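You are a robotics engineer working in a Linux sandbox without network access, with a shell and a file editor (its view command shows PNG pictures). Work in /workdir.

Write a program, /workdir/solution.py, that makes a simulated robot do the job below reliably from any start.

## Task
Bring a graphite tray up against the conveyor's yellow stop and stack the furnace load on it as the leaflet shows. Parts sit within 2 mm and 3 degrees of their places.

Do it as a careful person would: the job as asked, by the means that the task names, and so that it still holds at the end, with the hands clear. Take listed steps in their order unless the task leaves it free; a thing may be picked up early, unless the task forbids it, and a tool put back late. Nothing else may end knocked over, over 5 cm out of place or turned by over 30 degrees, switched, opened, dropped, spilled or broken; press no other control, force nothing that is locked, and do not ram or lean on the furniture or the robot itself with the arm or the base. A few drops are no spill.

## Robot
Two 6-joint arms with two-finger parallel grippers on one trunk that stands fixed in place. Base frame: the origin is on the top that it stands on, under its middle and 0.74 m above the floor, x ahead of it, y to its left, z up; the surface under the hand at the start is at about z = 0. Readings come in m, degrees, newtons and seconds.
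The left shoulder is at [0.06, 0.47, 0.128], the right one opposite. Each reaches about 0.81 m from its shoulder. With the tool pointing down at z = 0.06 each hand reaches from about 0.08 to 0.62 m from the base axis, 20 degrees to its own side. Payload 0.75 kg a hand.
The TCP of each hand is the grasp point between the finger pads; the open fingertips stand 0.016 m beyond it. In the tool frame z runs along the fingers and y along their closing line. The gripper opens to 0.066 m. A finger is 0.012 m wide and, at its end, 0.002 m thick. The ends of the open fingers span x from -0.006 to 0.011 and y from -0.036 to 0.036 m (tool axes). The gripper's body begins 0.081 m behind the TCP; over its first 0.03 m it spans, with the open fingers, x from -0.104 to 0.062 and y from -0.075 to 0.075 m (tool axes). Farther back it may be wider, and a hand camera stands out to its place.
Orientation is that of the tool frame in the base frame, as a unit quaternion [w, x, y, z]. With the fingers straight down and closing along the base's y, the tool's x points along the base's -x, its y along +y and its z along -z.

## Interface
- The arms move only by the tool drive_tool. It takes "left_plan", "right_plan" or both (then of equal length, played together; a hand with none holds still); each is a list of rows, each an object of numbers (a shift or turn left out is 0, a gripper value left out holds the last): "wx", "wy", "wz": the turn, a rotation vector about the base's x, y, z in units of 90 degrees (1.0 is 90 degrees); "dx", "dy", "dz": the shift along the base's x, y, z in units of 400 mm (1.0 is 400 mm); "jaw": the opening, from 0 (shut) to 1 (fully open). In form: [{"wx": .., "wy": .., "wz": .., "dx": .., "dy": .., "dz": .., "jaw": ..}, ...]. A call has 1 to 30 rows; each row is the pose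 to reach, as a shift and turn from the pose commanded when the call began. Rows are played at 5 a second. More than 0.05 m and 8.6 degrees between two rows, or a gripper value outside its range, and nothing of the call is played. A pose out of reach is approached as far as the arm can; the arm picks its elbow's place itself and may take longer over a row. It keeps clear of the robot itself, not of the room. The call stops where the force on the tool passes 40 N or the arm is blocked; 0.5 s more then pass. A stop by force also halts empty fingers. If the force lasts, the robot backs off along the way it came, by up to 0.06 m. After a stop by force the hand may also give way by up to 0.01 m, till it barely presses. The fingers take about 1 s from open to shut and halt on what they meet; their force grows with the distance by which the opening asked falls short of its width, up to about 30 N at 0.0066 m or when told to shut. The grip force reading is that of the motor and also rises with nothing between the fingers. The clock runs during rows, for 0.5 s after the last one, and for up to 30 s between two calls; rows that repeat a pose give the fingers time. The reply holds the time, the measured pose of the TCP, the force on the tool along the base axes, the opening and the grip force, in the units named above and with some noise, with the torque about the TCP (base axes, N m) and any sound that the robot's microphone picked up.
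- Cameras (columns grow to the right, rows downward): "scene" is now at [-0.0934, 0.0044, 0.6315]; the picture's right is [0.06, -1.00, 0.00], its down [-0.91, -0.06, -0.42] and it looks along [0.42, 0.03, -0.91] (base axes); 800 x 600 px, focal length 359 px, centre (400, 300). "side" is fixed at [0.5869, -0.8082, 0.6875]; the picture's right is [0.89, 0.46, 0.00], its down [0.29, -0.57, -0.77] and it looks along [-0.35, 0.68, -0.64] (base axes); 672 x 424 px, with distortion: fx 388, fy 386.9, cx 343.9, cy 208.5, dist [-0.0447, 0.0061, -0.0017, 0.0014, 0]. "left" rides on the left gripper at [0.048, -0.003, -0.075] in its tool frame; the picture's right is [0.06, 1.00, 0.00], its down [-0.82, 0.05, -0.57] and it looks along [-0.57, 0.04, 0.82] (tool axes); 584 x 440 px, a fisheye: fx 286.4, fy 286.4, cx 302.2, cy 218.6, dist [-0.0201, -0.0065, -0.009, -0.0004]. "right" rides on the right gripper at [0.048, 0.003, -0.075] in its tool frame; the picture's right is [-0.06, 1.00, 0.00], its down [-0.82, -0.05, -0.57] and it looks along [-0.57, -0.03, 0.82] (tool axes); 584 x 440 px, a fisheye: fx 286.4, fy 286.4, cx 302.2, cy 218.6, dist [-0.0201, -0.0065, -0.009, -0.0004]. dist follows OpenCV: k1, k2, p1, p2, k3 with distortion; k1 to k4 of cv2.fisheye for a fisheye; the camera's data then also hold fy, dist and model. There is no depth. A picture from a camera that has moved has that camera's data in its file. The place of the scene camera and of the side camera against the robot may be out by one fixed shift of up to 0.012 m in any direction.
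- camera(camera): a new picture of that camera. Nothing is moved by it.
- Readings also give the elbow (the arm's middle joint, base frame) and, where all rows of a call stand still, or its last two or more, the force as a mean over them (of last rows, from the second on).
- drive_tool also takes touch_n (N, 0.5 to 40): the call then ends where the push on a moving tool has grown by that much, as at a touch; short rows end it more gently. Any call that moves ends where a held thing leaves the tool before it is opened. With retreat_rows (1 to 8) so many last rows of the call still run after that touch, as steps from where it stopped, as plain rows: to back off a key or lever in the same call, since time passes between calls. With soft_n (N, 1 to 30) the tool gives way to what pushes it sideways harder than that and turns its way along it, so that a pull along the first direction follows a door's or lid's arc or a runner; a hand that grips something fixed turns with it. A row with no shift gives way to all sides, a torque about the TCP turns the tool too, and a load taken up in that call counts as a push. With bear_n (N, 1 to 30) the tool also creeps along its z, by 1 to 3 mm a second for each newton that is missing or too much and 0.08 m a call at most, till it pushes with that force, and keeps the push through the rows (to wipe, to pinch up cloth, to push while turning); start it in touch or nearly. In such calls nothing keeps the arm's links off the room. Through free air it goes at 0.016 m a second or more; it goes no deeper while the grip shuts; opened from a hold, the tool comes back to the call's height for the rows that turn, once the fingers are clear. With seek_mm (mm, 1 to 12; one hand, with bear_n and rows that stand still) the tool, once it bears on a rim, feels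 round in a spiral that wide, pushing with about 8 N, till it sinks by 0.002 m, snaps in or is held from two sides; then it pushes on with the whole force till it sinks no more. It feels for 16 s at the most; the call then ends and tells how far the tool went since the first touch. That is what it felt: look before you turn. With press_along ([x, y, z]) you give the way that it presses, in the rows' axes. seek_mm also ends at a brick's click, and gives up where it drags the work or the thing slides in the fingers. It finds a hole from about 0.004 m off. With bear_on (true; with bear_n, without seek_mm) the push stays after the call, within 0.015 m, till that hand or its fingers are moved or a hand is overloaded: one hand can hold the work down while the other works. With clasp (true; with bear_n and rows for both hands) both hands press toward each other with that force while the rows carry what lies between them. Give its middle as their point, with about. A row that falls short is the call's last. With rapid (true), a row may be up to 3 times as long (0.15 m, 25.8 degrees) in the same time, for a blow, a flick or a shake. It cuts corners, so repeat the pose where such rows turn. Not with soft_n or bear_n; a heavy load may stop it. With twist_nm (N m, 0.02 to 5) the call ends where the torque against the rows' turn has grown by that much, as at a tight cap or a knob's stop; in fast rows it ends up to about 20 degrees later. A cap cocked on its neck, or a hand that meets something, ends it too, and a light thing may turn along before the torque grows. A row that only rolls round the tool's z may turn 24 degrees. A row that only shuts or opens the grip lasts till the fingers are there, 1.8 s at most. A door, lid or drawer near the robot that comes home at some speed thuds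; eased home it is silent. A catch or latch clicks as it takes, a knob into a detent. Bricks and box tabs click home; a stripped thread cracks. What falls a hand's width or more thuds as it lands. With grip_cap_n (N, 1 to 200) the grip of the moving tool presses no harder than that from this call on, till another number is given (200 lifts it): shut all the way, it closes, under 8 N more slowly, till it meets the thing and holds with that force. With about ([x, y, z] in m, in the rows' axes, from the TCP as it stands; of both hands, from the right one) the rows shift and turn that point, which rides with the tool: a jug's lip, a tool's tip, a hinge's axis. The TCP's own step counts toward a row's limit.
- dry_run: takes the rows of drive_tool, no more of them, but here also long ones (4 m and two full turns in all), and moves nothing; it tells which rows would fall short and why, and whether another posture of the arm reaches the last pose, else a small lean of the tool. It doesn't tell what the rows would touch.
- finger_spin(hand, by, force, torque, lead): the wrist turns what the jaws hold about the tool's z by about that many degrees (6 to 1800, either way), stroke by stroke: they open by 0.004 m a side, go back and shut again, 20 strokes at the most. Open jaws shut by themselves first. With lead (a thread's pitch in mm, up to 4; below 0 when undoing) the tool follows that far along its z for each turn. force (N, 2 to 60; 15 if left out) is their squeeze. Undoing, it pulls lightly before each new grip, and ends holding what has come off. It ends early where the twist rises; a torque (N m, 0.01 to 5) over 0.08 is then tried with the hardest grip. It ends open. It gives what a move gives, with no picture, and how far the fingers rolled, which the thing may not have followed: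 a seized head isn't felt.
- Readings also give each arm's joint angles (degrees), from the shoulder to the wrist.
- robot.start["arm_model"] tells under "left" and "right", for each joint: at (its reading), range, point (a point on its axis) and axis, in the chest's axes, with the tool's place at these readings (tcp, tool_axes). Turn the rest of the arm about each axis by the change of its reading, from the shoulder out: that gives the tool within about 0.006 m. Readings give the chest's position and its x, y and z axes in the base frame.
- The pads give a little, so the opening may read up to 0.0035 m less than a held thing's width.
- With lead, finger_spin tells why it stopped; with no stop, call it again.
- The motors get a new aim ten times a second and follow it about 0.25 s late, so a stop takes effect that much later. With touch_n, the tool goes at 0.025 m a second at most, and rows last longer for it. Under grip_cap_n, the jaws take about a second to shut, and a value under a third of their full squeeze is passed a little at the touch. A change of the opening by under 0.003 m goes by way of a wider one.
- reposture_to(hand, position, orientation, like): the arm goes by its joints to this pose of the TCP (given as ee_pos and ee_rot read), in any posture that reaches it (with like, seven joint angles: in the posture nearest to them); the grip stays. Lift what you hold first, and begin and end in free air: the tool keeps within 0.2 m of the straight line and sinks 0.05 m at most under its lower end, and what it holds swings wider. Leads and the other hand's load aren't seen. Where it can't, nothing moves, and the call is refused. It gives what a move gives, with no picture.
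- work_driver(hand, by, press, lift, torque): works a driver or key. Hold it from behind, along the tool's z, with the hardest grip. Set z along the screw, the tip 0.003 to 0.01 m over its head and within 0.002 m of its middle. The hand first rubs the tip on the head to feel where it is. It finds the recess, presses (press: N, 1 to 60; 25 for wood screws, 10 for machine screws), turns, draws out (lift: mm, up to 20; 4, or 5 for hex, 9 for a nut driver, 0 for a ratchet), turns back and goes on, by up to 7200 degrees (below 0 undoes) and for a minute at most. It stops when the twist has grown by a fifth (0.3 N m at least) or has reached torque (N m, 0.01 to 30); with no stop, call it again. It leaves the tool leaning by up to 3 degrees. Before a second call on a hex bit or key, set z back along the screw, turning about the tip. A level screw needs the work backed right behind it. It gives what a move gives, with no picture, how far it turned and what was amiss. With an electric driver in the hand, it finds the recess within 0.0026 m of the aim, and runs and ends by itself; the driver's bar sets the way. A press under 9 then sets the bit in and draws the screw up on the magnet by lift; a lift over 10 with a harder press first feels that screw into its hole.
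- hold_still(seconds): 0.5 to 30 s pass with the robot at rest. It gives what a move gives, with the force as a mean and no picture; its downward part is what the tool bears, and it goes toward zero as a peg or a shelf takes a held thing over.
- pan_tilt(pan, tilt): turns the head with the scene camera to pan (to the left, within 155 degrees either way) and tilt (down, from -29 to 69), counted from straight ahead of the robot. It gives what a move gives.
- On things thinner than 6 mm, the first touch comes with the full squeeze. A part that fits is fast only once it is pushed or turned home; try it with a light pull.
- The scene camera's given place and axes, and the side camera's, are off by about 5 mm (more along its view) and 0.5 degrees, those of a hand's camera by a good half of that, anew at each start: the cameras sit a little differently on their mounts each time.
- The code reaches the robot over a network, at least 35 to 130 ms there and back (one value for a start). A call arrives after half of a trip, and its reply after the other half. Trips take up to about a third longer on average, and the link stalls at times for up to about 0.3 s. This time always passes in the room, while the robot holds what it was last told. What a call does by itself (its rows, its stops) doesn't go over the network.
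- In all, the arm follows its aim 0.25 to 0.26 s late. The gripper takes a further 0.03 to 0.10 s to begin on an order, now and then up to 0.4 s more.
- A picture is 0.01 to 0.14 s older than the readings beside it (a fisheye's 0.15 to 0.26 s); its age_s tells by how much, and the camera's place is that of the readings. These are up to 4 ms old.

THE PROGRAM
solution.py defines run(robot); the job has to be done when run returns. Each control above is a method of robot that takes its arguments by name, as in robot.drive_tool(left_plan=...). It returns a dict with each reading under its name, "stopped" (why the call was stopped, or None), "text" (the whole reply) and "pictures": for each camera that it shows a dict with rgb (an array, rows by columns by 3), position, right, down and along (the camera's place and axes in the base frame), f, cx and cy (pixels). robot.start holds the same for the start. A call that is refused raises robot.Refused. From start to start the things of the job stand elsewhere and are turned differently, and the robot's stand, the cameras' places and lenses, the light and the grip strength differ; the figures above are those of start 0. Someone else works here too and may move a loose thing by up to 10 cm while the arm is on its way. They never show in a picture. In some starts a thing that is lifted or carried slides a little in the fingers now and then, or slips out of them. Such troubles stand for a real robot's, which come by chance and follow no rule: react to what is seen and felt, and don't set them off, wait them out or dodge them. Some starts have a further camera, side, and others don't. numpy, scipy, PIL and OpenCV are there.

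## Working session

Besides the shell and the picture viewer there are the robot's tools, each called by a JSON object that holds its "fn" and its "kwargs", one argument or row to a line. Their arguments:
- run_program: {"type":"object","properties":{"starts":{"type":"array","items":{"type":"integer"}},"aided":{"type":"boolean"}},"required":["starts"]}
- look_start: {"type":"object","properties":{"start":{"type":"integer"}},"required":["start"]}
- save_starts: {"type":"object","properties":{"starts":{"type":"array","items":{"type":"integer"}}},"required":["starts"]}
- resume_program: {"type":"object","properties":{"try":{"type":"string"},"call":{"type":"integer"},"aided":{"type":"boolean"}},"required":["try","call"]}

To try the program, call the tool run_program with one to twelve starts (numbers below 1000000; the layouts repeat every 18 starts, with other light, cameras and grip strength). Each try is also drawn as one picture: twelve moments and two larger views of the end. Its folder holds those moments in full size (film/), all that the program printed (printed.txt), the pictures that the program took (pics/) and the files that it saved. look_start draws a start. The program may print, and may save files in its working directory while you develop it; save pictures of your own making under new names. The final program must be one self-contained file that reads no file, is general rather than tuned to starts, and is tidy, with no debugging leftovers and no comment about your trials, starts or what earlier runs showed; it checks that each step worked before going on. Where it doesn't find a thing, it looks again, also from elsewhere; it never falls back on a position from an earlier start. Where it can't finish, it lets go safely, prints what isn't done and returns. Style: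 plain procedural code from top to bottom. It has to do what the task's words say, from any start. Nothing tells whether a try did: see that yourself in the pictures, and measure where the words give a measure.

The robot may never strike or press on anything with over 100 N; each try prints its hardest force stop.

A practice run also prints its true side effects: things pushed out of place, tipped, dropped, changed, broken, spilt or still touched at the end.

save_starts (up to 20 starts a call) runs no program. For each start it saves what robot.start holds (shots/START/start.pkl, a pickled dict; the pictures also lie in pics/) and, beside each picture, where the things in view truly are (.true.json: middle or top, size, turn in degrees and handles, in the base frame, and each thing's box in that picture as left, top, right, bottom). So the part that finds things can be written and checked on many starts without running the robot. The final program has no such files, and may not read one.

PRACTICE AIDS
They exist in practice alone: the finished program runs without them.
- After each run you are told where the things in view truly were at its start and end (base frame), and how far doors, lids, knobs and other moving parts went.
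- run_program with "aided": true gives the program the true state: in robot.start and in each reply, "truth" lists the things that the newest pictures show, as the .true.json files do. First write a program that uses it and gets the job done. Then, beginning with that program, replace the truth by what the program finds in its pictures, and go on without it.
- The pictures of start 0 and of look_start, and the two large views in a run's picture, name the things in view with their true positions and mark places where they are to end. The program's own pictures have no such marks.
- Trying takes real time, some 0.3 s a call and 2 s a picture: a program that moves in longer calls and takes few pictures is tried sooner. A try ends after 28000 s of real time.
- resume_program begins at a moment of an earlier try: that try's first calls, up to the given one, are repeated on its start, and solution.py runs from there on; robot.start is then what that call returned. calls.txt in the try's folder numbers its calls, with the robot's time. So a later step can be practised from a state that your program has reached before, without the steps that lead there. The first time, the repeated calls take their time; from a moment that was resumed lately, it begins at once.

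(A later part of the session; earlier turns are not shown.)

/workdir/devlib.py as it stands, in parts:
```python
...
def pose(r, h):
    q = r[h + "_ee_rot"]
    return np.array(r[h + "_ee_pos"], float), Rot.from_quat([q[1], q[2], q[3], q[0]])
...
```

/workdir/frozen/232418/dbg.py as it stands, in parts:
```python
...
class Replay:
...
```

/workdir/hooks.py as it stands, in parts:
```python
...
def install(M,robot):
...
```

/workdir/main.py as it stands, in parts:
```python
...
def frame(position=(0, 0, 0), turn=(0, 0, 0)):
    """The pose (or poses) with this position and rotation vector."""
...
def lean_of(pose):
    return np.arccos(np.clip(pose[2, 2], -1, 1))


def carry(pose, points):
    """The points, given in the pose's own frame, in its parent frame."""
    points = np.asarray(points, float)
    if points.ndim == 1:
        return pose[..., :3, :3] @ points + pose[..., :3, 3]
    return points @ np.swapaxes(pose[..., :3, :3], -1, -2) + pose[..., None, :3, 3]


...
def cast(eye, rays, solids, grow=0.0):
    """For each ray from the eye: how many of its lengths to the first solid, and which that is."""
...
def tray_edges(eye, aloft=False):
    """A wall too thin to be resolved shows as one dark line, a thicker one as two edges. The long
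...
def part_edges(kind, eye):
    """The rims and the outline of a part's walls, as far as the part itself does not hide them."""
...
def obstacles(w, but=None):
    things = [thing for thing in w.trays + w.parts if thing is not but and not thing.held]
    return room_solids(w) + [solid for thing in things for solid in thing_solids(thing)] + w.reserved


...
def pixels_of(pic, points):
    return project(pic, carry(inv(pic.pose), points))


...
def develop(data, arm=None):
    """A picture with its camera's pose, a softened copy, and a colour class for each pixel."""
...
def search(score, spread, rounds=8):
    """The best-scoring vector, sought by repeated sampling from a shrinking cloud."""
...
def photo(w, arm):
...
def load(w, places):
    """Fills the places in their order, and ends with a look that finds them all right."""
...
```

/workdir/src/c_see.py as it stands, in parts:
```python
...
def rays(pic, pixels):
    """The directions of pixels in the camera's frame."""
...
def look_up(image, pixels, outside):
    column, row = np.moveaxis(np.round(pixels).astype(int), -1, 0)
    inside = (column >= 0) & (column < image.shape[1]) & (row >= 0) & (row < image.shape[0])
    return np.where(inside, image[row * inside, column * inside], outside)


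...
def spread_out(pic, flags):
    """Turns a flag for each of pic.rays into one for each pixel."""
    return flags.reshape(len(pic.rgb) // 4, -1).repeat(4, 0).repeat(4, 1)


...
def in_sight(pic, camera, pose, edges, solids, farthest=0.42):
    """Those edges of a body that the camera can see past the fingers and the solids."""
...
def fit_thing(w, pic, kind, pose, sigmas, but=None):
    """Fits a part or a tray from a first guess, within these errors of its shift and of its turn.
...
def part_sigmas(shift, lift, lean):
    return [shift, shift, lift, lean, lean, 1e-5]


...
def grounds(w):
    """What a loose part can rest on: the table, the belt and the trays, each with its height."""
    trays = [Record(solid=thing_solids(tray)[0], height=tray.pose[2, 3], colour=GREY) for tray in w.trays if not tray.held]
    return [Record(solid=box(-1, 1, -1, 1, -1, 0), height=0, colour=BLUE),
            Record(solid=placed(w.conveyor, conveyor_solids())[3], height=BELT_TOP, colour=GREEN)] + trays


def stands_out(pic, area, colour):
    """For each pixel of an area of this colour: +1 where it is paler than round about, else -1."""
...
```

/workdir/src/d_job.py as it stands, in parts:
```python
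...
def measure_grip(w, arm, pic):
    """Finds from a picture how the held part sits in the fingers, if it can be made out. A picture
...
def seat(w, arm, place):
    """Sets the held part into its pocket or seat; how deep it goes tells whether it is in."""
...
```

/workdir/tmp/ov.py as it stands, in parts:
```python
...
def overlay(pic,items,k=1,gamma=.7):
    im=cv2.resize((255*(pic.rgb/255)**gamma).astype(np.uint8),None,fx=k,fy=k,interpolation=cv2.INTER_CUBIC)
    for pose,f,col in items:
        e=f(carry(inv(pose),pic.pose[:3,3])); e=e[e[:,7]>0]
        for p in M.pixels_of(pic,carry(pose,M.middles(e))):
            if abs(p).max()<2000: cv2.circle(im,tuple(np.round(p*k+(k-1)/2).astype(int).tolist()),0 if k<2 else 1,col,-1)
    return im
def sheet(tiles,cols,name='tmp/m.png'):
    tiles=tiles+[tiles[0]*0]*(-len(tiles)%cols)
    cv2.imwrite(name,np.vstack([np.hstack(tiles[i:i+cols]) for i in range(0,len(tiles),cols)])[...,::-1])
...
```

```bash
cd /workdir; grep -n -B8 -A3 "was stopped" runs/013_start40/log.txt | grep -v SEATED | cut -c1-170 | head -64
```

```text
456-[447 992s] inhand True [ 2.56 -0.14 18.39] [-3.46  0.4 ] grasp [ 2.56 -0.14 18.39]
457-[448 995s] travel left [260.3  134.75 103.25] q [-60. -71.  92.   3.  67.   2.] miss [ 0.1  -0.12  0.3   0.14 -0.25  0.11]
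458-[449 995s] photo left True off [ 0.5 -0.1 -0.1] [0.91 0.   0.86] [139   0 128] {0: (([  1.41, 123.18,  52.79]), ([-0.01,  0.01, -0.11]))}
459-[449 995s] inhand True [ 2.65 -0.12 18.28] [-4.27  1.49] grasp [ 2.56 -0.14 18.39]
460-[453 1007s] settle 4 miss [ 0.43 -0.46  2.59] bias [ 0.34  0.7   0.75  0.07 -0.66 -0.12]
461-[454 1009s] LOWERED ring [ 2.58 -2.38 10.14] lean [-0.48  1.03] tool 6 F [-7.2, 11.2, 36.6]
462-[456 1012s] photo left True off [0.6 0.1 0.4] [0.83 0.   0.88] [120   0 134] {0: (([  1.91, 123.23,  52.86]), ([-0.01,  0.02, -0.11]))}
463-[456 1012s] inhand True [ 5.25 -0.12 11.06] [-12.33   1.13] grasp [ 5.25 -0.12 11.06]
464:Setback: the left arm was stopped (stopped in row 9 (left hand): the force on the tool passed its limit at 40 N (the readings are from after the stop); the commanded 
465-[459 1024s] travel left [140.12  -0.89  52.28] q [-83. -64. 101.  17.  24. -16.] miss [ 0.47  2.07  0.69  1.23 -0.63 -1.14]
466-[460 1024s] photo left False off  [1. 0.] [1 0] {}
467-[460 1024s] inhand True [ 5.47 -0.04 10.23] [-17.66   0.29] grasp [ 5.25 -0.12 11.06]
--
500-[488 1086s] inhand True [ 3.05 -0.04 19.71] [-3.25  0.97] grasp [ 3.05 -0.04 19.71]
501-[489 1090s] travel left [261.39 133.68 104.58] q [-60. -70.  92.   4.  68.   2.] miss [ 0.22  0.15  0.17  0.08 -0.15  0.43]
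502-[490 1090s] photo left True off [ 0.3 -0.1  0. ] [0.92 0.   0.89] [139   0 140] {0: (([  2.05, 122.46,  52.76]), ([-0.01,  0.  , -0.19]))}
503-[490 1090s] inhand True [ 3.08  0.13 19.5 ] [-0.62 -0.38] grasp [ 3.05 -0.04 19.71]
504-[498 1113s] settle 8 miss [ 0.18  0.28 -1.12] bias [ 0.2   0.31  0.1   0.06 -0.38 -0.08]
505-[499 1115s] LOWERED ring [ 1.66 -1.55  7.26] lean [-0.35  0.34] tool 1 F [-6.4, 8.0, 27.3]
506-[501 1117s] photo left True off [0.1 0.  0.2] [0.89 0.   0.88] [118   0 113] {0: (([  2.22, 122.32,  52.76]), ([ 0.01,  0.01, -0.13]))}
507-[501 1117s] inhand True [ 5.95  0.02 10.67] [-2.03 -0.37] grasp [ 5.95  0.02 10.67]
508:Setback: the left arm was stopped (stopped in row 10 (left hand): the force on the tool passed its limit at 40 N (the readings are from after the stop); the commanded
509-[504 1129s] travel left [141.06  -3.76  52.25] q [-82. -61.  92.   6.  40.  -6.] miss [ 0.43  1.39  0.61  0.46 -1.26  0.22]
510-[505 1129s] photo left False off  [0.83 0.  ] [6 0] {}
511-[505 1129s] inhand True [ 6.13 -0.04 10.37] [-4.63  0.65] grasp [ 5.95  0.02 10.67]
--
584-[563 1248s] parts 16 bbbbbbpprrr
585-[563 1248s] PICK left ring(141,-1,7 lean 0 to -155) ([135, 1, 7], 0, 82.0)
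586-[564 1257s] travel left [141.81  -3.23  71.89] q [-81. -50.  68.   3.  75.  -3.] miss [ 0.06 -0.19  0.23 -0.16 -0.23 -0.05]
587-[565 1257s] photo left False off  [0.95 0.82] [54 77] {}
588-[565 1257s] parts 16 bbbbbbpprrr
589-[567 1262s] settle 1 miss [ 0.41 -0.14  0.01] bias [-0.05 -0.89 -0.53 -0.09  0.18  0.11]
590-[569 1265s] descend miss [ 1.2   1.78 -1.72] [0.46 0.08 0.15] tilt 0
591-[570 1267s] CLOSED ring 28.6 grip [-0.41  0.   18.69] [ 0.01  0.   -1.  ]
592:Setback: the left arm was stopped (stopped in row 12 (left hand): the held thing left the tool; the commanded pose is now the measured one).
593-[574 1277s] travel left [106.42 -10.47 159.87] q [-81. -43.  40.  -7. 107. -42.] miss [-0.08  0.29 -0.59  0.04  0.62  0.05]
594-[575 1277s] photo left True off [0.3 0.2 0. ] [0.94 0.81 0.86] [199  77  55] {}
595-[575 1277s] parts 16 bbbbbbpprrr
--
1616-[1293 2980s] travel left [141.3  -4.6  72. ] q [-81. -50.  67.   3.  75.  -3.] miss [-0.15  0.37 -0.31  0.16  0.19 -0.15]
1617-[1294 2980s] photo left False off  [0.96 0.78] [51 77] {}
1618-[1294 2980s] parts 16 bbbbbbr
1619-[1297 2988s] settle 2 miss [1.08 0.67 0.45] bias [-0.1  -0.66 -0.9  -0.04  0.43 -0.06]
1620-[1299 2992s] descend miss [ 1.67  1.24 -1.67] [ 0.6  -0.03  0.45] tilt 0
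1621-[1300 2993s] CLOSED ring 28.3 grip [ 0.79  0.   20.44] [ 0.01  0.   -1.  ]
1622-[1302 2996s] photo left False off  [0.99 0.  ] [26  0] {}
1623-[1302 2996s] inhand True [ 2.01 -0.03 17.71] [-3.22  1.04] grasp [ 2.01 -0.03 17.71]
1624:Setback: the left arm was stopped (stopped in row 8 (left hand): the held thing left the tool; the commanded pose is now the measured one).
1625-[1304 3001s] travel left [112.87  74.56 158.13] q [-81. -60.  67.  -0. 100. -12.] miss [ 0.04  0.47 -1.92  0.12  0.96 -0.33]
1626-[1305 3001s] photo left True off [ 1.   0.  -0.6] [0.96 0.81 0.87] [182  77  58] {}
1627-[1305 3001s] parts 16 bbbbbbr
```

```bash
cd /workdir; cat > tmp/dump2.py <<'EOF'
# replays a run with its frozen code; stores a snapshot of the world before each fit_scene made by photo()
import os; os.environ['OMP_NUM_THREADS']='1'
import sys,pickle,copy,io,contextlib,re,cv2
run=sys.argv[1]; fz=re.search(r"frozen/\d+",open(run+'/solution.py').read()).group(0); sys.path.insert(0,'/workdir/'+fz)
import main as M,dbg,exp,hooks,numpy as np
cv2.setNumThreads(1)
r=dbg.Replay(run); hooks.install(M,r); op=M.photo; d='tmp/snap/'+run.rstrip('/').split('/')[-1]; os.makedirs(d,exist_ok=True); limit=int(sys.argv[2]) if len(sys.argv)>2 else 1e9
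def ph(w,arm):
    if r.n>limit: raise dbg.End('limit')
    pic=op(w,arm)
    v={k:x for k,x in vars(w).items() if k!='robot'}; p={k:x for k,x in vars(pic).items() if k not in('soft','rays','inside','classes')}
    stack=[f.function for f in __import__('inspect').stack(0)[1:7] if f.function not in('g','attempt')]
    pickle.dump((r.n,v,p,r.truth,stack),open(f'{d}/{r.n}.pkl','wb')); return pic
M.photo=ph
with contextlib.redirect_stdout(io.StringIO()):
    try: exp.job(M,r)
    except (dbg.End,M.Setback) as e: print('END',str(e)[:50],file=sys.stderr)
EOF
cat > tmp/sn.py <<'EOF'
from ov import *
import pickle,glob
def snap(run,n):
    n,v,p,truth,stack=pickle.load(open(f'/workdir/tmp/snap/{run}/{n}.pkl','rb'))
    w=M.Record(**v); old=M.Record(**p); arm=old.arm
    pic=M.develop(old.lens,arm); pic.__dict__.update(p); pic.n=n; pic.truth=truth; pic.stack=stack
    return w,pic
def numbers(run): return sorted(int(f.split('/')[-1][:-4]) for f in glob.glob(f'/workdir/tmp/snap/{run}/*.pkl'))
def crop(pic,im,k,point,half=45):
    c=(M.pixels_of(pic,point)*k).astype(int); h=half*k
    return cv2.warpAffine(im,np.float32([[1,0,h-c[0]],[0,1,h-c[1]]]),(2*h,2*h))
def label(im,s):
    for i,l in enumerate(s.split('\n')): cv2.putText(im,l,(3,12+13*i),0,.4,(255,255,0),1)
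    return im
EOF
(timeout 560 python3 tmp/dump2.py runs/013_start40 620 & timeout 560 python3 tmp/dump2.py runs/013_start36 480; wait); ls tmp/snap/*| wc -l
```

```text
307
END limit
END limit
```

```bash
cd /workdir/tmp; cat > v1.py <<'EOF'
from sn import *
tiles=[]
for run,n in (('013_start36',351),('013_start36',272),('013_start36',335),('013_start36',344)):
    w,pic=snap(run,n); print(pic.stack)
    t=w.lower; pose=pic.conveyor@inv(w.conveyor)@t.pose
    e=M.in_sight(pic,pic.pose,pose,M.tray_edges(carry(inv(pose),pic.pose[:3,3])),M.obstacles(w),.33)
    tiles.append(overlay(pic,[(pose,lambda eye:e,(255,0,0))],1))
sheet(tiles,2,'m.png')
EOF
python3 v1.py
```

```text
['sight_tray', 'square_up', 'build_storey']
['seat', 'fill', 'load', 'build_storey', 'run']
['look_at', 'inspect', 'load', 'build_storey']
['look_at', 'check_seated', 'inspect', 'load']
```

View /workdir/tmp/m.png

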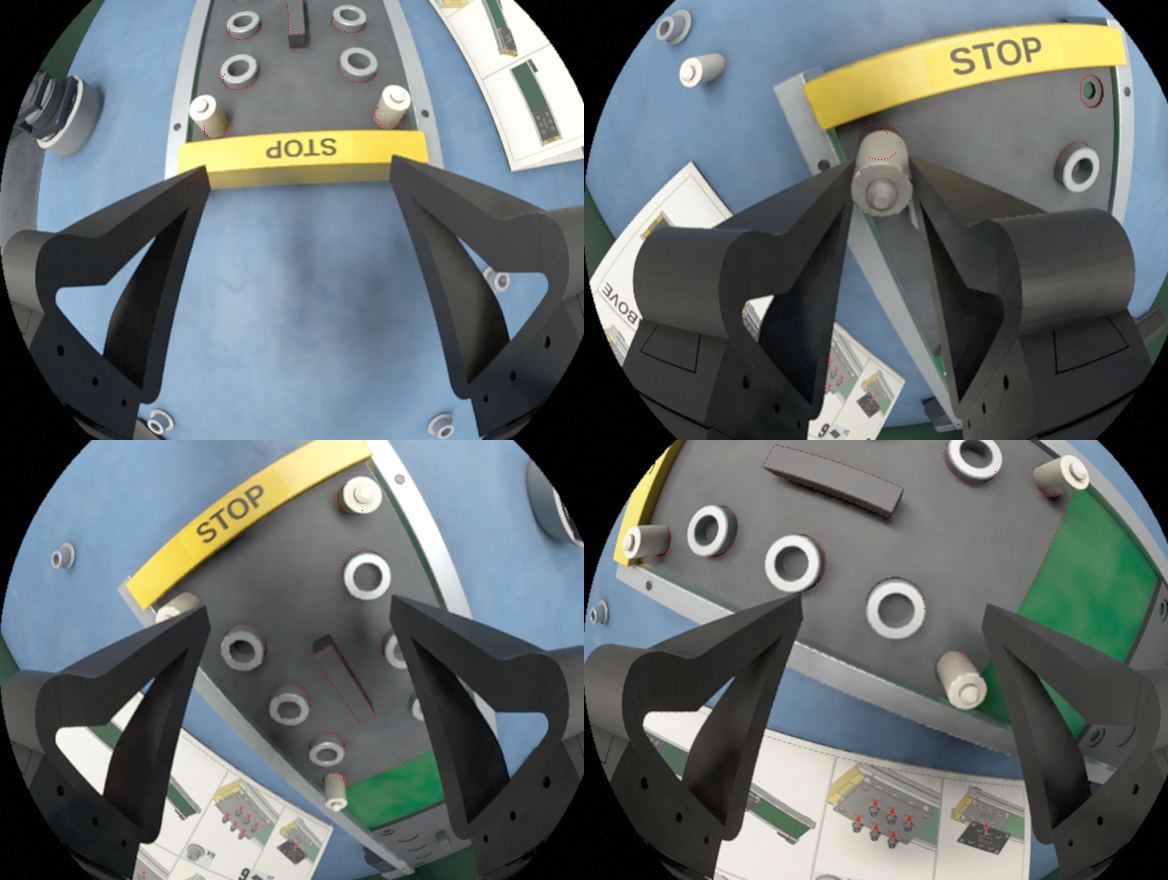

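```bash
cd /workdir; cat > tmp/drift.py <<'EOF'
import re,sys
for run in sys.argv[1:]:
    print('==',run); last=None; out=[]; low=''; pre=None; n=0
    for l in open(run+'/log.txt'):
        m=re.match(r'\[(\d+) .*photo (\w+) True.*?\{(.*)',l)
        if m:
            for t in re.findall(r'\(\(\[([^\]]*)\]\), \(\[([^\]]*)\]',m.group(3)):
                p=[float(x) for x in t[0].split(',')]
                if p[1]<150 and p[2]<60: last=(p[0],p[1]-122.5,float(t[1].split(',')[2])); arm=m.group(2)
        if 'LOWERED' in l and 'tray' not in l: low+=re.sub(r'\s+',' ',l.split('LOWERED')[1].strip())+' ; '; pre=pre or last
        if 'SEATED' in l and low:
            print(arm[0],'pre %.1f %.1f post %.1f %.1f |'%(pre[:2]+last[:2]),re.search(r'SEATED\? \w+ \w+ (\[[^\]]*\])',l).group(1),low); low=''; pre=None; n+=1
            if n>=10: break
EOF
python3 tmp/drift.py runs/013_start{36,41,43} | cut -c1-200
```

```text
== runs/013_start36
l pre 0.5 0.1 post 0.7 0.2 | [48. 58.] ring [0.21 0.49 0.41] lean [ 0.36 -0.22] tool 19 F [-3.2, 3.3, 9.2] ; 
r pre 0.8 0.6 post 0.9 0.5 | [-48.  58.] ring [ 0.2 -0.61 1.2 ] lean [-0.16 -0.11] tool 16 F [-2.9, -8.5, 6.1] ; 
r pre 0.4 0.9 post 0.3 1.2 | [48.  0.] ring [-0.39 -0.58 -0.23] lean [-0.19 0.05] tool 11 F [-2.9, -4.6, 6.4] ; 
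r pre 1.2 1.4 post 1.2 1.4 | [-48.   0.] ring [ 0.06 -1.06 1.3 ] lean [-0.02 0.04] tool 6 F [-4.1, -8.8, 7.4] ; 
r pre 0.5 0.3 post 0.5 0.2 | [ 48. -58.] ring [-0. -0.05 0.44] lean [ 0.03 -0.12] tool 1 F [-1.6, -2.6, 6.0] ; 
r pre 1.1 0.1 post 1.1 0.1 | [-48. -58.] ring [ 0.36 -0.42 1.45] lean [0.08 0.36] tool 1 F [-1.5, -2.8, 9.3] ; 
l pre 1.1 0.1 post 1.0 0.2 | [ 66. 104.] post [-0.19 -0.24 0.05] lean [0.18 0.24] tool 1 F [-1.6, -6.8, 4.7] ; post [-0.46 0.14 -1.01] lean [ 0.03 -0.39] tool 1 F [-2.8, 2.3, 7.7] ; 
r pre 0.1 0.1 post 0.1 0.1 | [-66. 104.] post [ 0.15 -0.47 0.89] lean [ 0.04 -0.06] tool 25 F [-1.8, -4.7, 7.0] ; 
r pre 0.1 0.1 post 1.2 -0.6 | [ 48. -58.] post [ 1.17 0.51 -0.28] lean [-0.1 0.02] tool 1 F [-1.8, -2.7, 4.5] ; 
l pre 0.7 0.0 post 0.7 0.0 | [  66. -104.] post [-0.45 0.42 0.19] lean [ 0.09 -0.14] tool 1 F [-4.9, -4.2, 5.7] ; 
== runs/013_start41
r pre 0.6 1.5 post 0.6 1.4 | [48. 58.] bush [ 0.52 0.44 -0.44] lean [-0.03 -0.09] tool 7 F [-0.3, 5.4, 5.0] ; ring [0.04 0.22 0.85] lean [0.54 0.12] tool 14 F [-3.6, -5.9, 3.5] ; 
r pre 1.1 1.1 post 1.1 0.9 | [-48.  58.] ring [ 0.02 -0.24 0.99] lean [0.36 0.1 ] tool 5 F [-0.6, -1.4, 7.9] ; 
r pre 0.4 1.5 post 0.5 1.7 | [48.  0.] ring [-0.13 0.39 0.59] lean [0.4 0.02] tool 5 F [-1.9, -3.4, 7.0] ; 
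r pre 1.2 1.3 post 1.3 1.0 | [-48.   0.] ring [0.77 0.15 0.49] lean [-0.26 0.14] tool 1 F [-1.0, -3.1, 7.6] ; 
r pre 0.5 -0.0 post 0.8 0.1 | [ 48. -58.] ring [-0.56 -0.24 0.91] lean [ 0.22 -0.21] tool 0 F [0.2, 0.4, 7.7] ; 
r pre 1.4 0.2 post 1.5 0.2 | [-48. -58.] ring [0.34 0.09 1.23] lean [0.24 0.18] tool 5 F [-3.0, -6.4, 7.0] ; 
r pre 0.2 -0.1 post 0.3 0.0 | [ 66. 104.] post [-0.14 0.71 0.74] lean [ 0.39 -0.45] tool 26 F [-1.8, -2.6, 4.9] ; 
r pre 0.1 0.6 post 0.2 0.8 | [-66. 104.] post [ 0.15 -0.28 0.61] lean [0.51 0.04] tool 15 F [-1.0, -5.0, 3.8] ; 
r pre 0.2 0.8 post 1.3 0.3 | [ 48. -58.] post [ 0.36 0.36 -0.14] lean [ 0.12 -0.03] tool 0 F [-3.6, -3.5, 8.8] ; 
l pre 1.1 0.5 post 1.1 0.5 | [  66. -104.] post [ 0.36 -0.04 -0.08] lean [0.23 0.04] tool 0 F [-3.5, -2.9, 7.3] ; 
== runs/013_start43
r pre 0.5 1.0 post 0.6 1.0 | [48. 58.] ring [0.18 1.11 2.56] lean [ 0.32 -0.27] tool 20 F [-2.5, -5.1, 6.2] ; ring [-0.32 -0.12 1.71] lean [0.5 0.21] tool 14 F [-0.8, -1.5, 4.5] ; 
r pre 0.9 1.3 post 1.0 1.3 | [-48.  58.] ring [ 0.25 -0.17 1.4 ] lean [0.28 0.19] tool 15 F [-2.9, -6.8, 6.9] ; 
r pre 0.6 1.7 post 0.8 1.9 | [48.  0.] ring [0.42 0.57 0.99] lean [0.28 0.13] tool 16 F [-3.0, -5.2, 8.0] ; 
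r pre 1.6 1.2 post 1.6 1.2 | [-48.   0.] ring [ 0.09 -0. 1.42] lean [-0.11 -0.02] tool 6 F [-2.2, -6.8, 6.0] ; 
r pre 0.9 0.8 post 1.0 0.8 | [ 48. -58.] ring [0.06 0.38 1.2 ] lean [ 0.44 -0.13] tool 0 F [-3.9, -4.5, 6.1] ; 
r pre 1.7 0.9 post 1.5 0.9 | [-48. -58.] ring [-0.5 -0.13 1.61] lean [ 0.17 -0.28] tool 5 F [-2.2, -4.2, 7.7] ; 
l pre 1.5 0.9 post 1.2 0.9 | [ 66. 104.] post [0.04 0.06 0.69] lean [ 0.3 -0.05] tool 1 F [-1.5, -7.1, 4.1] ; post [-0.44 0.17 -1.04] lean [-0.08 -0.25] tool 1 F [1.3, -2.5, 9.1] ; 
r pre 0.8 1.1 post 0.8 1.1 | [-66. 104.] post [ 0.08 -0.29 0.89] lean [0.28 0.2 ] tool 25 F [-2.0, -7.0, 3.9] ; 
r pre 0.9 0.7 post 1.4 0.7 | [ 48. -58.] post [1.69 1.51 0.51] lean [0.13 0.03] tool 5 F [-3.3, -3.2, 6.9] ; 
l pre 1.0 1.0 post 1.0 1.0 | [  66. -104.] post [ 0.17 0.01 -0.58] lean [0.47 0.08] tool 0 F [-3.1, -5.1, 4.1] ; 
```

```bash
cd /workdir/tmp; cat > v2.py <<'EOF'
from sn import *
tiles=[]
for n in (116,118,125,138):
    w,pic=snap('013_start40',n); arm=pic.arm
    part=arm.holds
    if part:
        M.measure_grip(w,arm,pic); pose=part.pose
    else:
        part=[p for p in w.parts if p.place][-1]; t=pic.trays[0]@M.frame((-.048,.058,-.003)); part=min(w.parts,key=lambda p:norm(p.pose[:3,3]-t[:3,3]))
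        pose=M.fit_thing(w,pic,'ring',t,M.part_sigmas(1.5*MM,1.5*MM,4*DEG),part).pose
    items=[(pose,lambda e:M.part_edges('ring',e),(255,0,0))]+[(t,M.tray_edges,(0,255,0)) for t in pic.trays.values()]
    tiles.append(crop(pic,overlay(pic,items,4),4,pose[:3,3],70))
sheet(tiles,2,'m.png')
EOF
python3 v2.py
```

```text
(no output)
```

View /workdir/tmp/m.png

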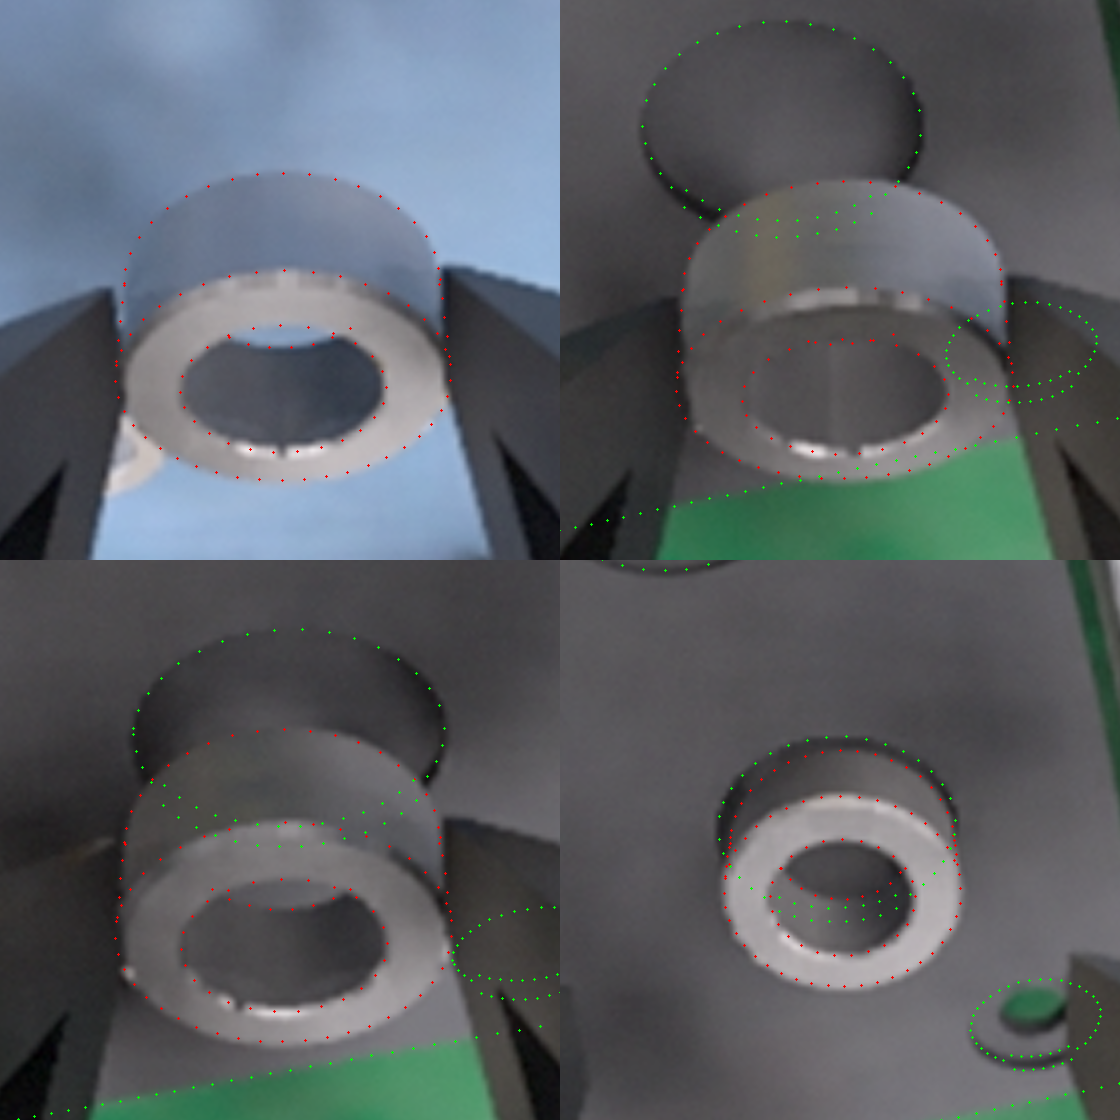

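```bash
cd /workdir; (timeout 400 python3 tmp/dump2.py runs/013_start41 450 & timeout 400 python3 tmp/dump2.py runs/013_start43 480; wait); cd tmp; cat > st1.py <<'EOF'
from sn import *
import pickle
rows=[]
for run in sys.argv[1:]:
    tr={}
    for n in numbers(run):
        w,pic=snap(run,n)
        if not pic.fitted or pic.arm.holds: continue
        for part in w.parts:
            if not part.place: continue
            tray=part.place.tray
            tp=pic.trays.get(tray.index)
            if tp is None: continue
            target=tp@part.place.seat; v=pic.pose[:3,3]-target[:3,3]
            if norm(v)>.26: continue
            if M.look_up(pic.classes,M.pixels_of(pic,target[:3,3]),M.UNSEEN)==M.UNSEEN: continue
            f=M.fit_thing(w,pic,part.kind,target,M.part_sigmas(1.5*MM,1.5*MM,4*DEG),part)
            g=M.fit_thing(w,pic,part.kind,target,M.part_sigmas(.6*MM,.3*MM,.3*DEG),part)
            e=inv(target)@f.pose; e2=inv(target)@g.pose
            c=[t for t in pic.truth or [] if part.kind in t['name'] and norm(np.array(t['centre'][:2])-target[:2,3])<.015]
            rows.append(dict(run=run,n=n,kind=part.kind,seat=tuple(np.round(part.place.seat[:2,3]*1000)),obl=np.degrees(np.arccos(v[2]/norm(v))),span=norm(v),sight=f.sight,match=f.match,ev=f.evidence,lean=np.degrees(M.lean_of(e)),off=norm(e[:2,3])*1000,z=e[2,3]*1000,
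               m2=g.match,ev2=g.evidence,off2=norm(e2[:2,3])*1000,tilt=c[0]['tilt'] if c else None,first='seat' in pic.stack[:1]))
pickle.dump(rows,open('st1_%s.pkl'%sys.argv[1],'wb'))
EOF
(python3 st1.py 013_start36 013_start41 & python3 st1.py 013_start40 013_start43; wait)
```

```text
END limit
END limit
```

```bash
cd /workdir/tmp; cat > st2.py <<'EOF'
import pickle,glob,numpy as np
np.set_printoptions(suppress=True,precision=2,linewidth=200)
R=[r for f in glob.glob('st1_*.pkl') for r in pickle.load(open(f,'rb'))]
good=[r for r in R if not r['tilt']]; bad=[r for r in R if r['tilt']]
for kind in ('ring','post'):
  for lo,hi in ((0,12),(12,20),(20,30),(30,42),(42,60)):
    for s0,s1 in ((0,.185),(.185,.26)):
        g=[r for r in good if r['kind']==kind and lo<=r['obl']<hi and s0<=r['span']<s1 and r['sight']>.6]
        if g: print(kind,lo,hi,s0,len(g),*[f"{k} {np.percentile([r[k] for r in g],[50,90,100] if k[0]!='m' else [0,50])}" for k in('lean','off','match','m2')],'dm',np.percentile([r['match']-r['m2'] for r in g],[50,90,100]))
for r in sorted(bad,key=lambda r:r['obl']):
    if r['sight']>.6: print(r['n'],r['seat'][0],r['seat'][1],*[f"{k} {r[k]:.2f}" for k in('tilt','obl','span','sight','match','m2','lean','off','z')])
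EOF
python3 st2.py
```

```text
ring 0 12 0 82 lean [ 1.11  3.64 16.19] off [0.88 1.9  3.41] match [0.75 0.88] m2 [0.43 0.78] dm [0.1  0.18 0.41]
ring 0 12 0.185 15 lean [ 7.2  13.92 15.13] off [1.22 3.2  3.3 ] match [0.83 0.95] m2 [0.8  0.85] dm [0.1  0.16 0.17]
ring 12 20 0 39 lean [ 1.48  3.69 17.57] off [0.92 1.59 3.81] match [0.72 0.87] m2 [0.7  0.79] dm [0.03 0.17 0.22]
ring 12 20 0.185 10 lean [1.91 5.17 5.78] off [0.89 1.1  1.14] match [0.81 0.89] m2 [0.8  0.83] dm [0.06 0.15 0.15]
ring 20 30 0 73 lean [1.79 3.84 6.71] off [0.72 1.22 1.92] match [0.68 0.8 ] m2 [0.66 0.78] dm [0.01 0.05 0.1 ]
ring 20 30 0.185 70 lean [1.52 3.53 4.66] off [0.76 1.28 2.45] match [0.77 0.84] m2 [0.43 0.84] dm [0.01 0.06 0.41]
ring 30 42 0 41 lean [1.49 2.48 4.13] off [0.68 1.   1.6 ] match [0.71 0.84] m2 [0.7  0.82] dm [0.01 0.02 0.05]
ring 30 42 0.185 163 lean [0.89 1.77 3.14] off [0.75 1.36 2.34] match [0.74 0.85] m2 [0.71 0.84] dm [0.01 0.03 0.13]
ring 42 60 0 2 lean [1.19 1.66 1.78] off [1.22 1.29 1.31] match [0.8  0.83] m2 [0.76 0.8 ] dm [0.03 0.04 0.05]
ring 42 60 0.185 98 lean [0.84 1.64 2.57] off [0.85 1.58 2.26] match [0.69 0.83] m2 [0.68 0.82] dm [0.   0.03 0.15]
post 0 12 0 59 lean [1.03 2.32 3.33] off [0.78 1.69 2.31] match [0.77 0.84] m2 [0.73 0.83] dm [0.01 0.03 0.05]
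post 0 12 0.185 4 lean [3.2  5.39 5.75] off [1.22 2.21 2.38] match [0.75 0.81] m2 [0.7  0.79] dm [0.02 0.04 0.05]
post 12 20 0 7 lean [0.98 2.09 2.47] off [0.31 0.53 0.61] match [0.8  0.86] m2 [0.75 0.82] dm [0.02 0.05 0.07]
post 12 20 0.185 24 lean [1.04 1.66 2.3 ] off [0.88 1.29 1.56] match [0.73 0.83] m2 [0.45 0.82] dm [0.01 0.04 0.29]
post 20 30 0 15 lean [0.53 1.08 1.9 ] off [1.14 1.44 1.56] match [0.8  0.88] m2 [0.76 0.88] dm [0.   0.01 0.04]
post 20 30 0.185 8 lean [1.18 1.66 1.78] off [1.02 1.34 1.34] match [0.73 0.81] m2 [0.71 0.81] dm [0.02 0.03 0.06]
post 30 42 0 4 lean [0.98 1.59 1.73] off [0.68 0.91 0.95] match [0.74 0.79] m2 [0.72 0.79] dm [0.   0.02 0.02]
post 30 42 0.185 47 lean [1.68 2.47 3.13] off [0.99 1.74 3.18] match [0.69 0.82] m2 [0.71 0.8 ] dm [0.02 0.03 0.05]
post 42 60 0.185 39 lean [1.39 3.38 5.66] off [1.42 2.14 3.32] match [0.73 0.86] m2 [0.74 0.84] dm [0.02 0.04 0.08]
341 -48.0 58.0 tilt 6.00 obl 9.21 span 0.16 sight 0.68 match 0.86 m2 0.78 lean 2.40 off 1.71 z -1.14
345 -48.0 58.0 tilt 6.00 obl 9.22 span 0.16 sight 0.84 match 0.75 m2 0.74 lean 11.79 off 2.00 z -1.64
343 -48.0 58.0 tilt 6.00 obl 9.37 span 0.16 sight 0.82 match 0.82 m2 0.71 lean 14.85 off 2.44 z -2.26
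143 -48.0 58.0 tilt 6.00 obl 9.47 span 0.16 sight 0.68 match 0.84 m2 0.73 lean 4.45 off 1.87 z -1.11
141 -48.0 58.0 tilt 6.00 obl 9.70 span 0.16 sight 1.00 match 0.84 m2 0.81 lean 3.98 off 1.67 z 0.61
339 -48.0 58.0 tilt 6.00 obl 11.11 span 0.19 sight 0.85 match 0.93 m2 0.84 lean 13.94 off 2.53 z -1.97
248 -48.0 58.0 tilt 6.00 obl 11.80 span 0.19 sight 0.67 match 0.96 m2 0.87 lean 1.36 off 1.06 z -1.30
314 -48.0 58.0 tilt 6.00 obl 19.75 span 0.18 sight 0.61 match 0.84 m2 0.72 lean 6.22 off 2.71 z 1.87
312 -48.0 58.0 tilt 6.00 obl 28.75 span 0.19 sight 0.81 match 0.84 m2 0.69 lean 7.48 off 3.55 z 3.20
270 -48.0 58.0 tilt 6.00 obl 33.93 span 0.19 sight 0.91 match 0.83 m2 0.72 lean 5.89 off 2.66 z 1.60
138 -48.0 58.0 tilt 6.00 obl 36.53 span 0.16 sight 1.00 match 0.81 m2 0.52 lean 5.56 off 1.82 z 2.56
246 -48.0 58.0 tilt 6.00 obl 37.25 span 0.20 sight 0.82 match 0.87 m2 0.66 lean 5.56 off 1.62 z 2.92
183 -48.0 58.0 tilt 6.00 obl 44.65 span 0.19 sight 0.92 match 0.66 m2 0.56 lean 5.43 off 2.46 z 2.15
222 -48.0 58.0 tilt 6.00 obl 52.23 span 0.22 sight 0.96 match 0.75 m2 0.68 lean 3.10 off 0.71 z 3.16
```

```bash
cd /workdir/tmp; cat > v3.py <<'EOF'
from sn import *
tiles=[]
def rough(pic,area):
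    light=np.log(cv2.GaussianBlur(pic.soft.sum(2),(0,0),.8)+30)
    k=np.ones((3,3))
    g=cv2.morphologyEx(light,cv2.MORPH_GRADIENT,k)
    return g
for run,n in (('013_start40',357),('013_start36',335),('013_start41',365),('013_start43',312)):
    if n not in numbers(run): n=min(numbers(run),key=lambda k:abs(k-n))
    w,pic=snap(run,n); print(n,pic.stack)
    w.parts=[p for p in w.parts if not p.place and p.pose[2,3]<.03]
    S=M.grounds(w); eye=pic.pose[:3,3]
    which=M.cast(eye,pic.rays@pic.pose[:3,:3].T,[g.solid for g in S]+M.obstacles(w),1.5*MM)[1]
    area=M.spread_out(pic,which==2+w.lower.index)&(pic.classes!=M.UNSEEN)
    ev=M.stands_out(pic,area,M.GREY); g=rough(pic,area)
    f=lambda a:np.repeat(np.clip(a,0,255).astype(np.uint8)[...,None],3,2)
    tiles+=[overlay(pic,[]),f(ev*127+128),f(np.where(area,(g>.12)*127+(g>.2)*128,60))]
tiles=[cv2.resize(t,None,fx=.75,fy=.75,interpolation=cv2.INTER_AREA) for t in tiles]
sheet(tiles,3,'m.png')
EOF
python3 v3.py
```

```text
357 ['look_at', 'seek_parts', 'recover', 'run']
335 ['look_at', 'inspect', 'load', 'build_storey']
365 ['look_at', 'inspect', 'load', 'build_storey']
312 ['look_at', 'inspect', 'load', 'build_storey']
```

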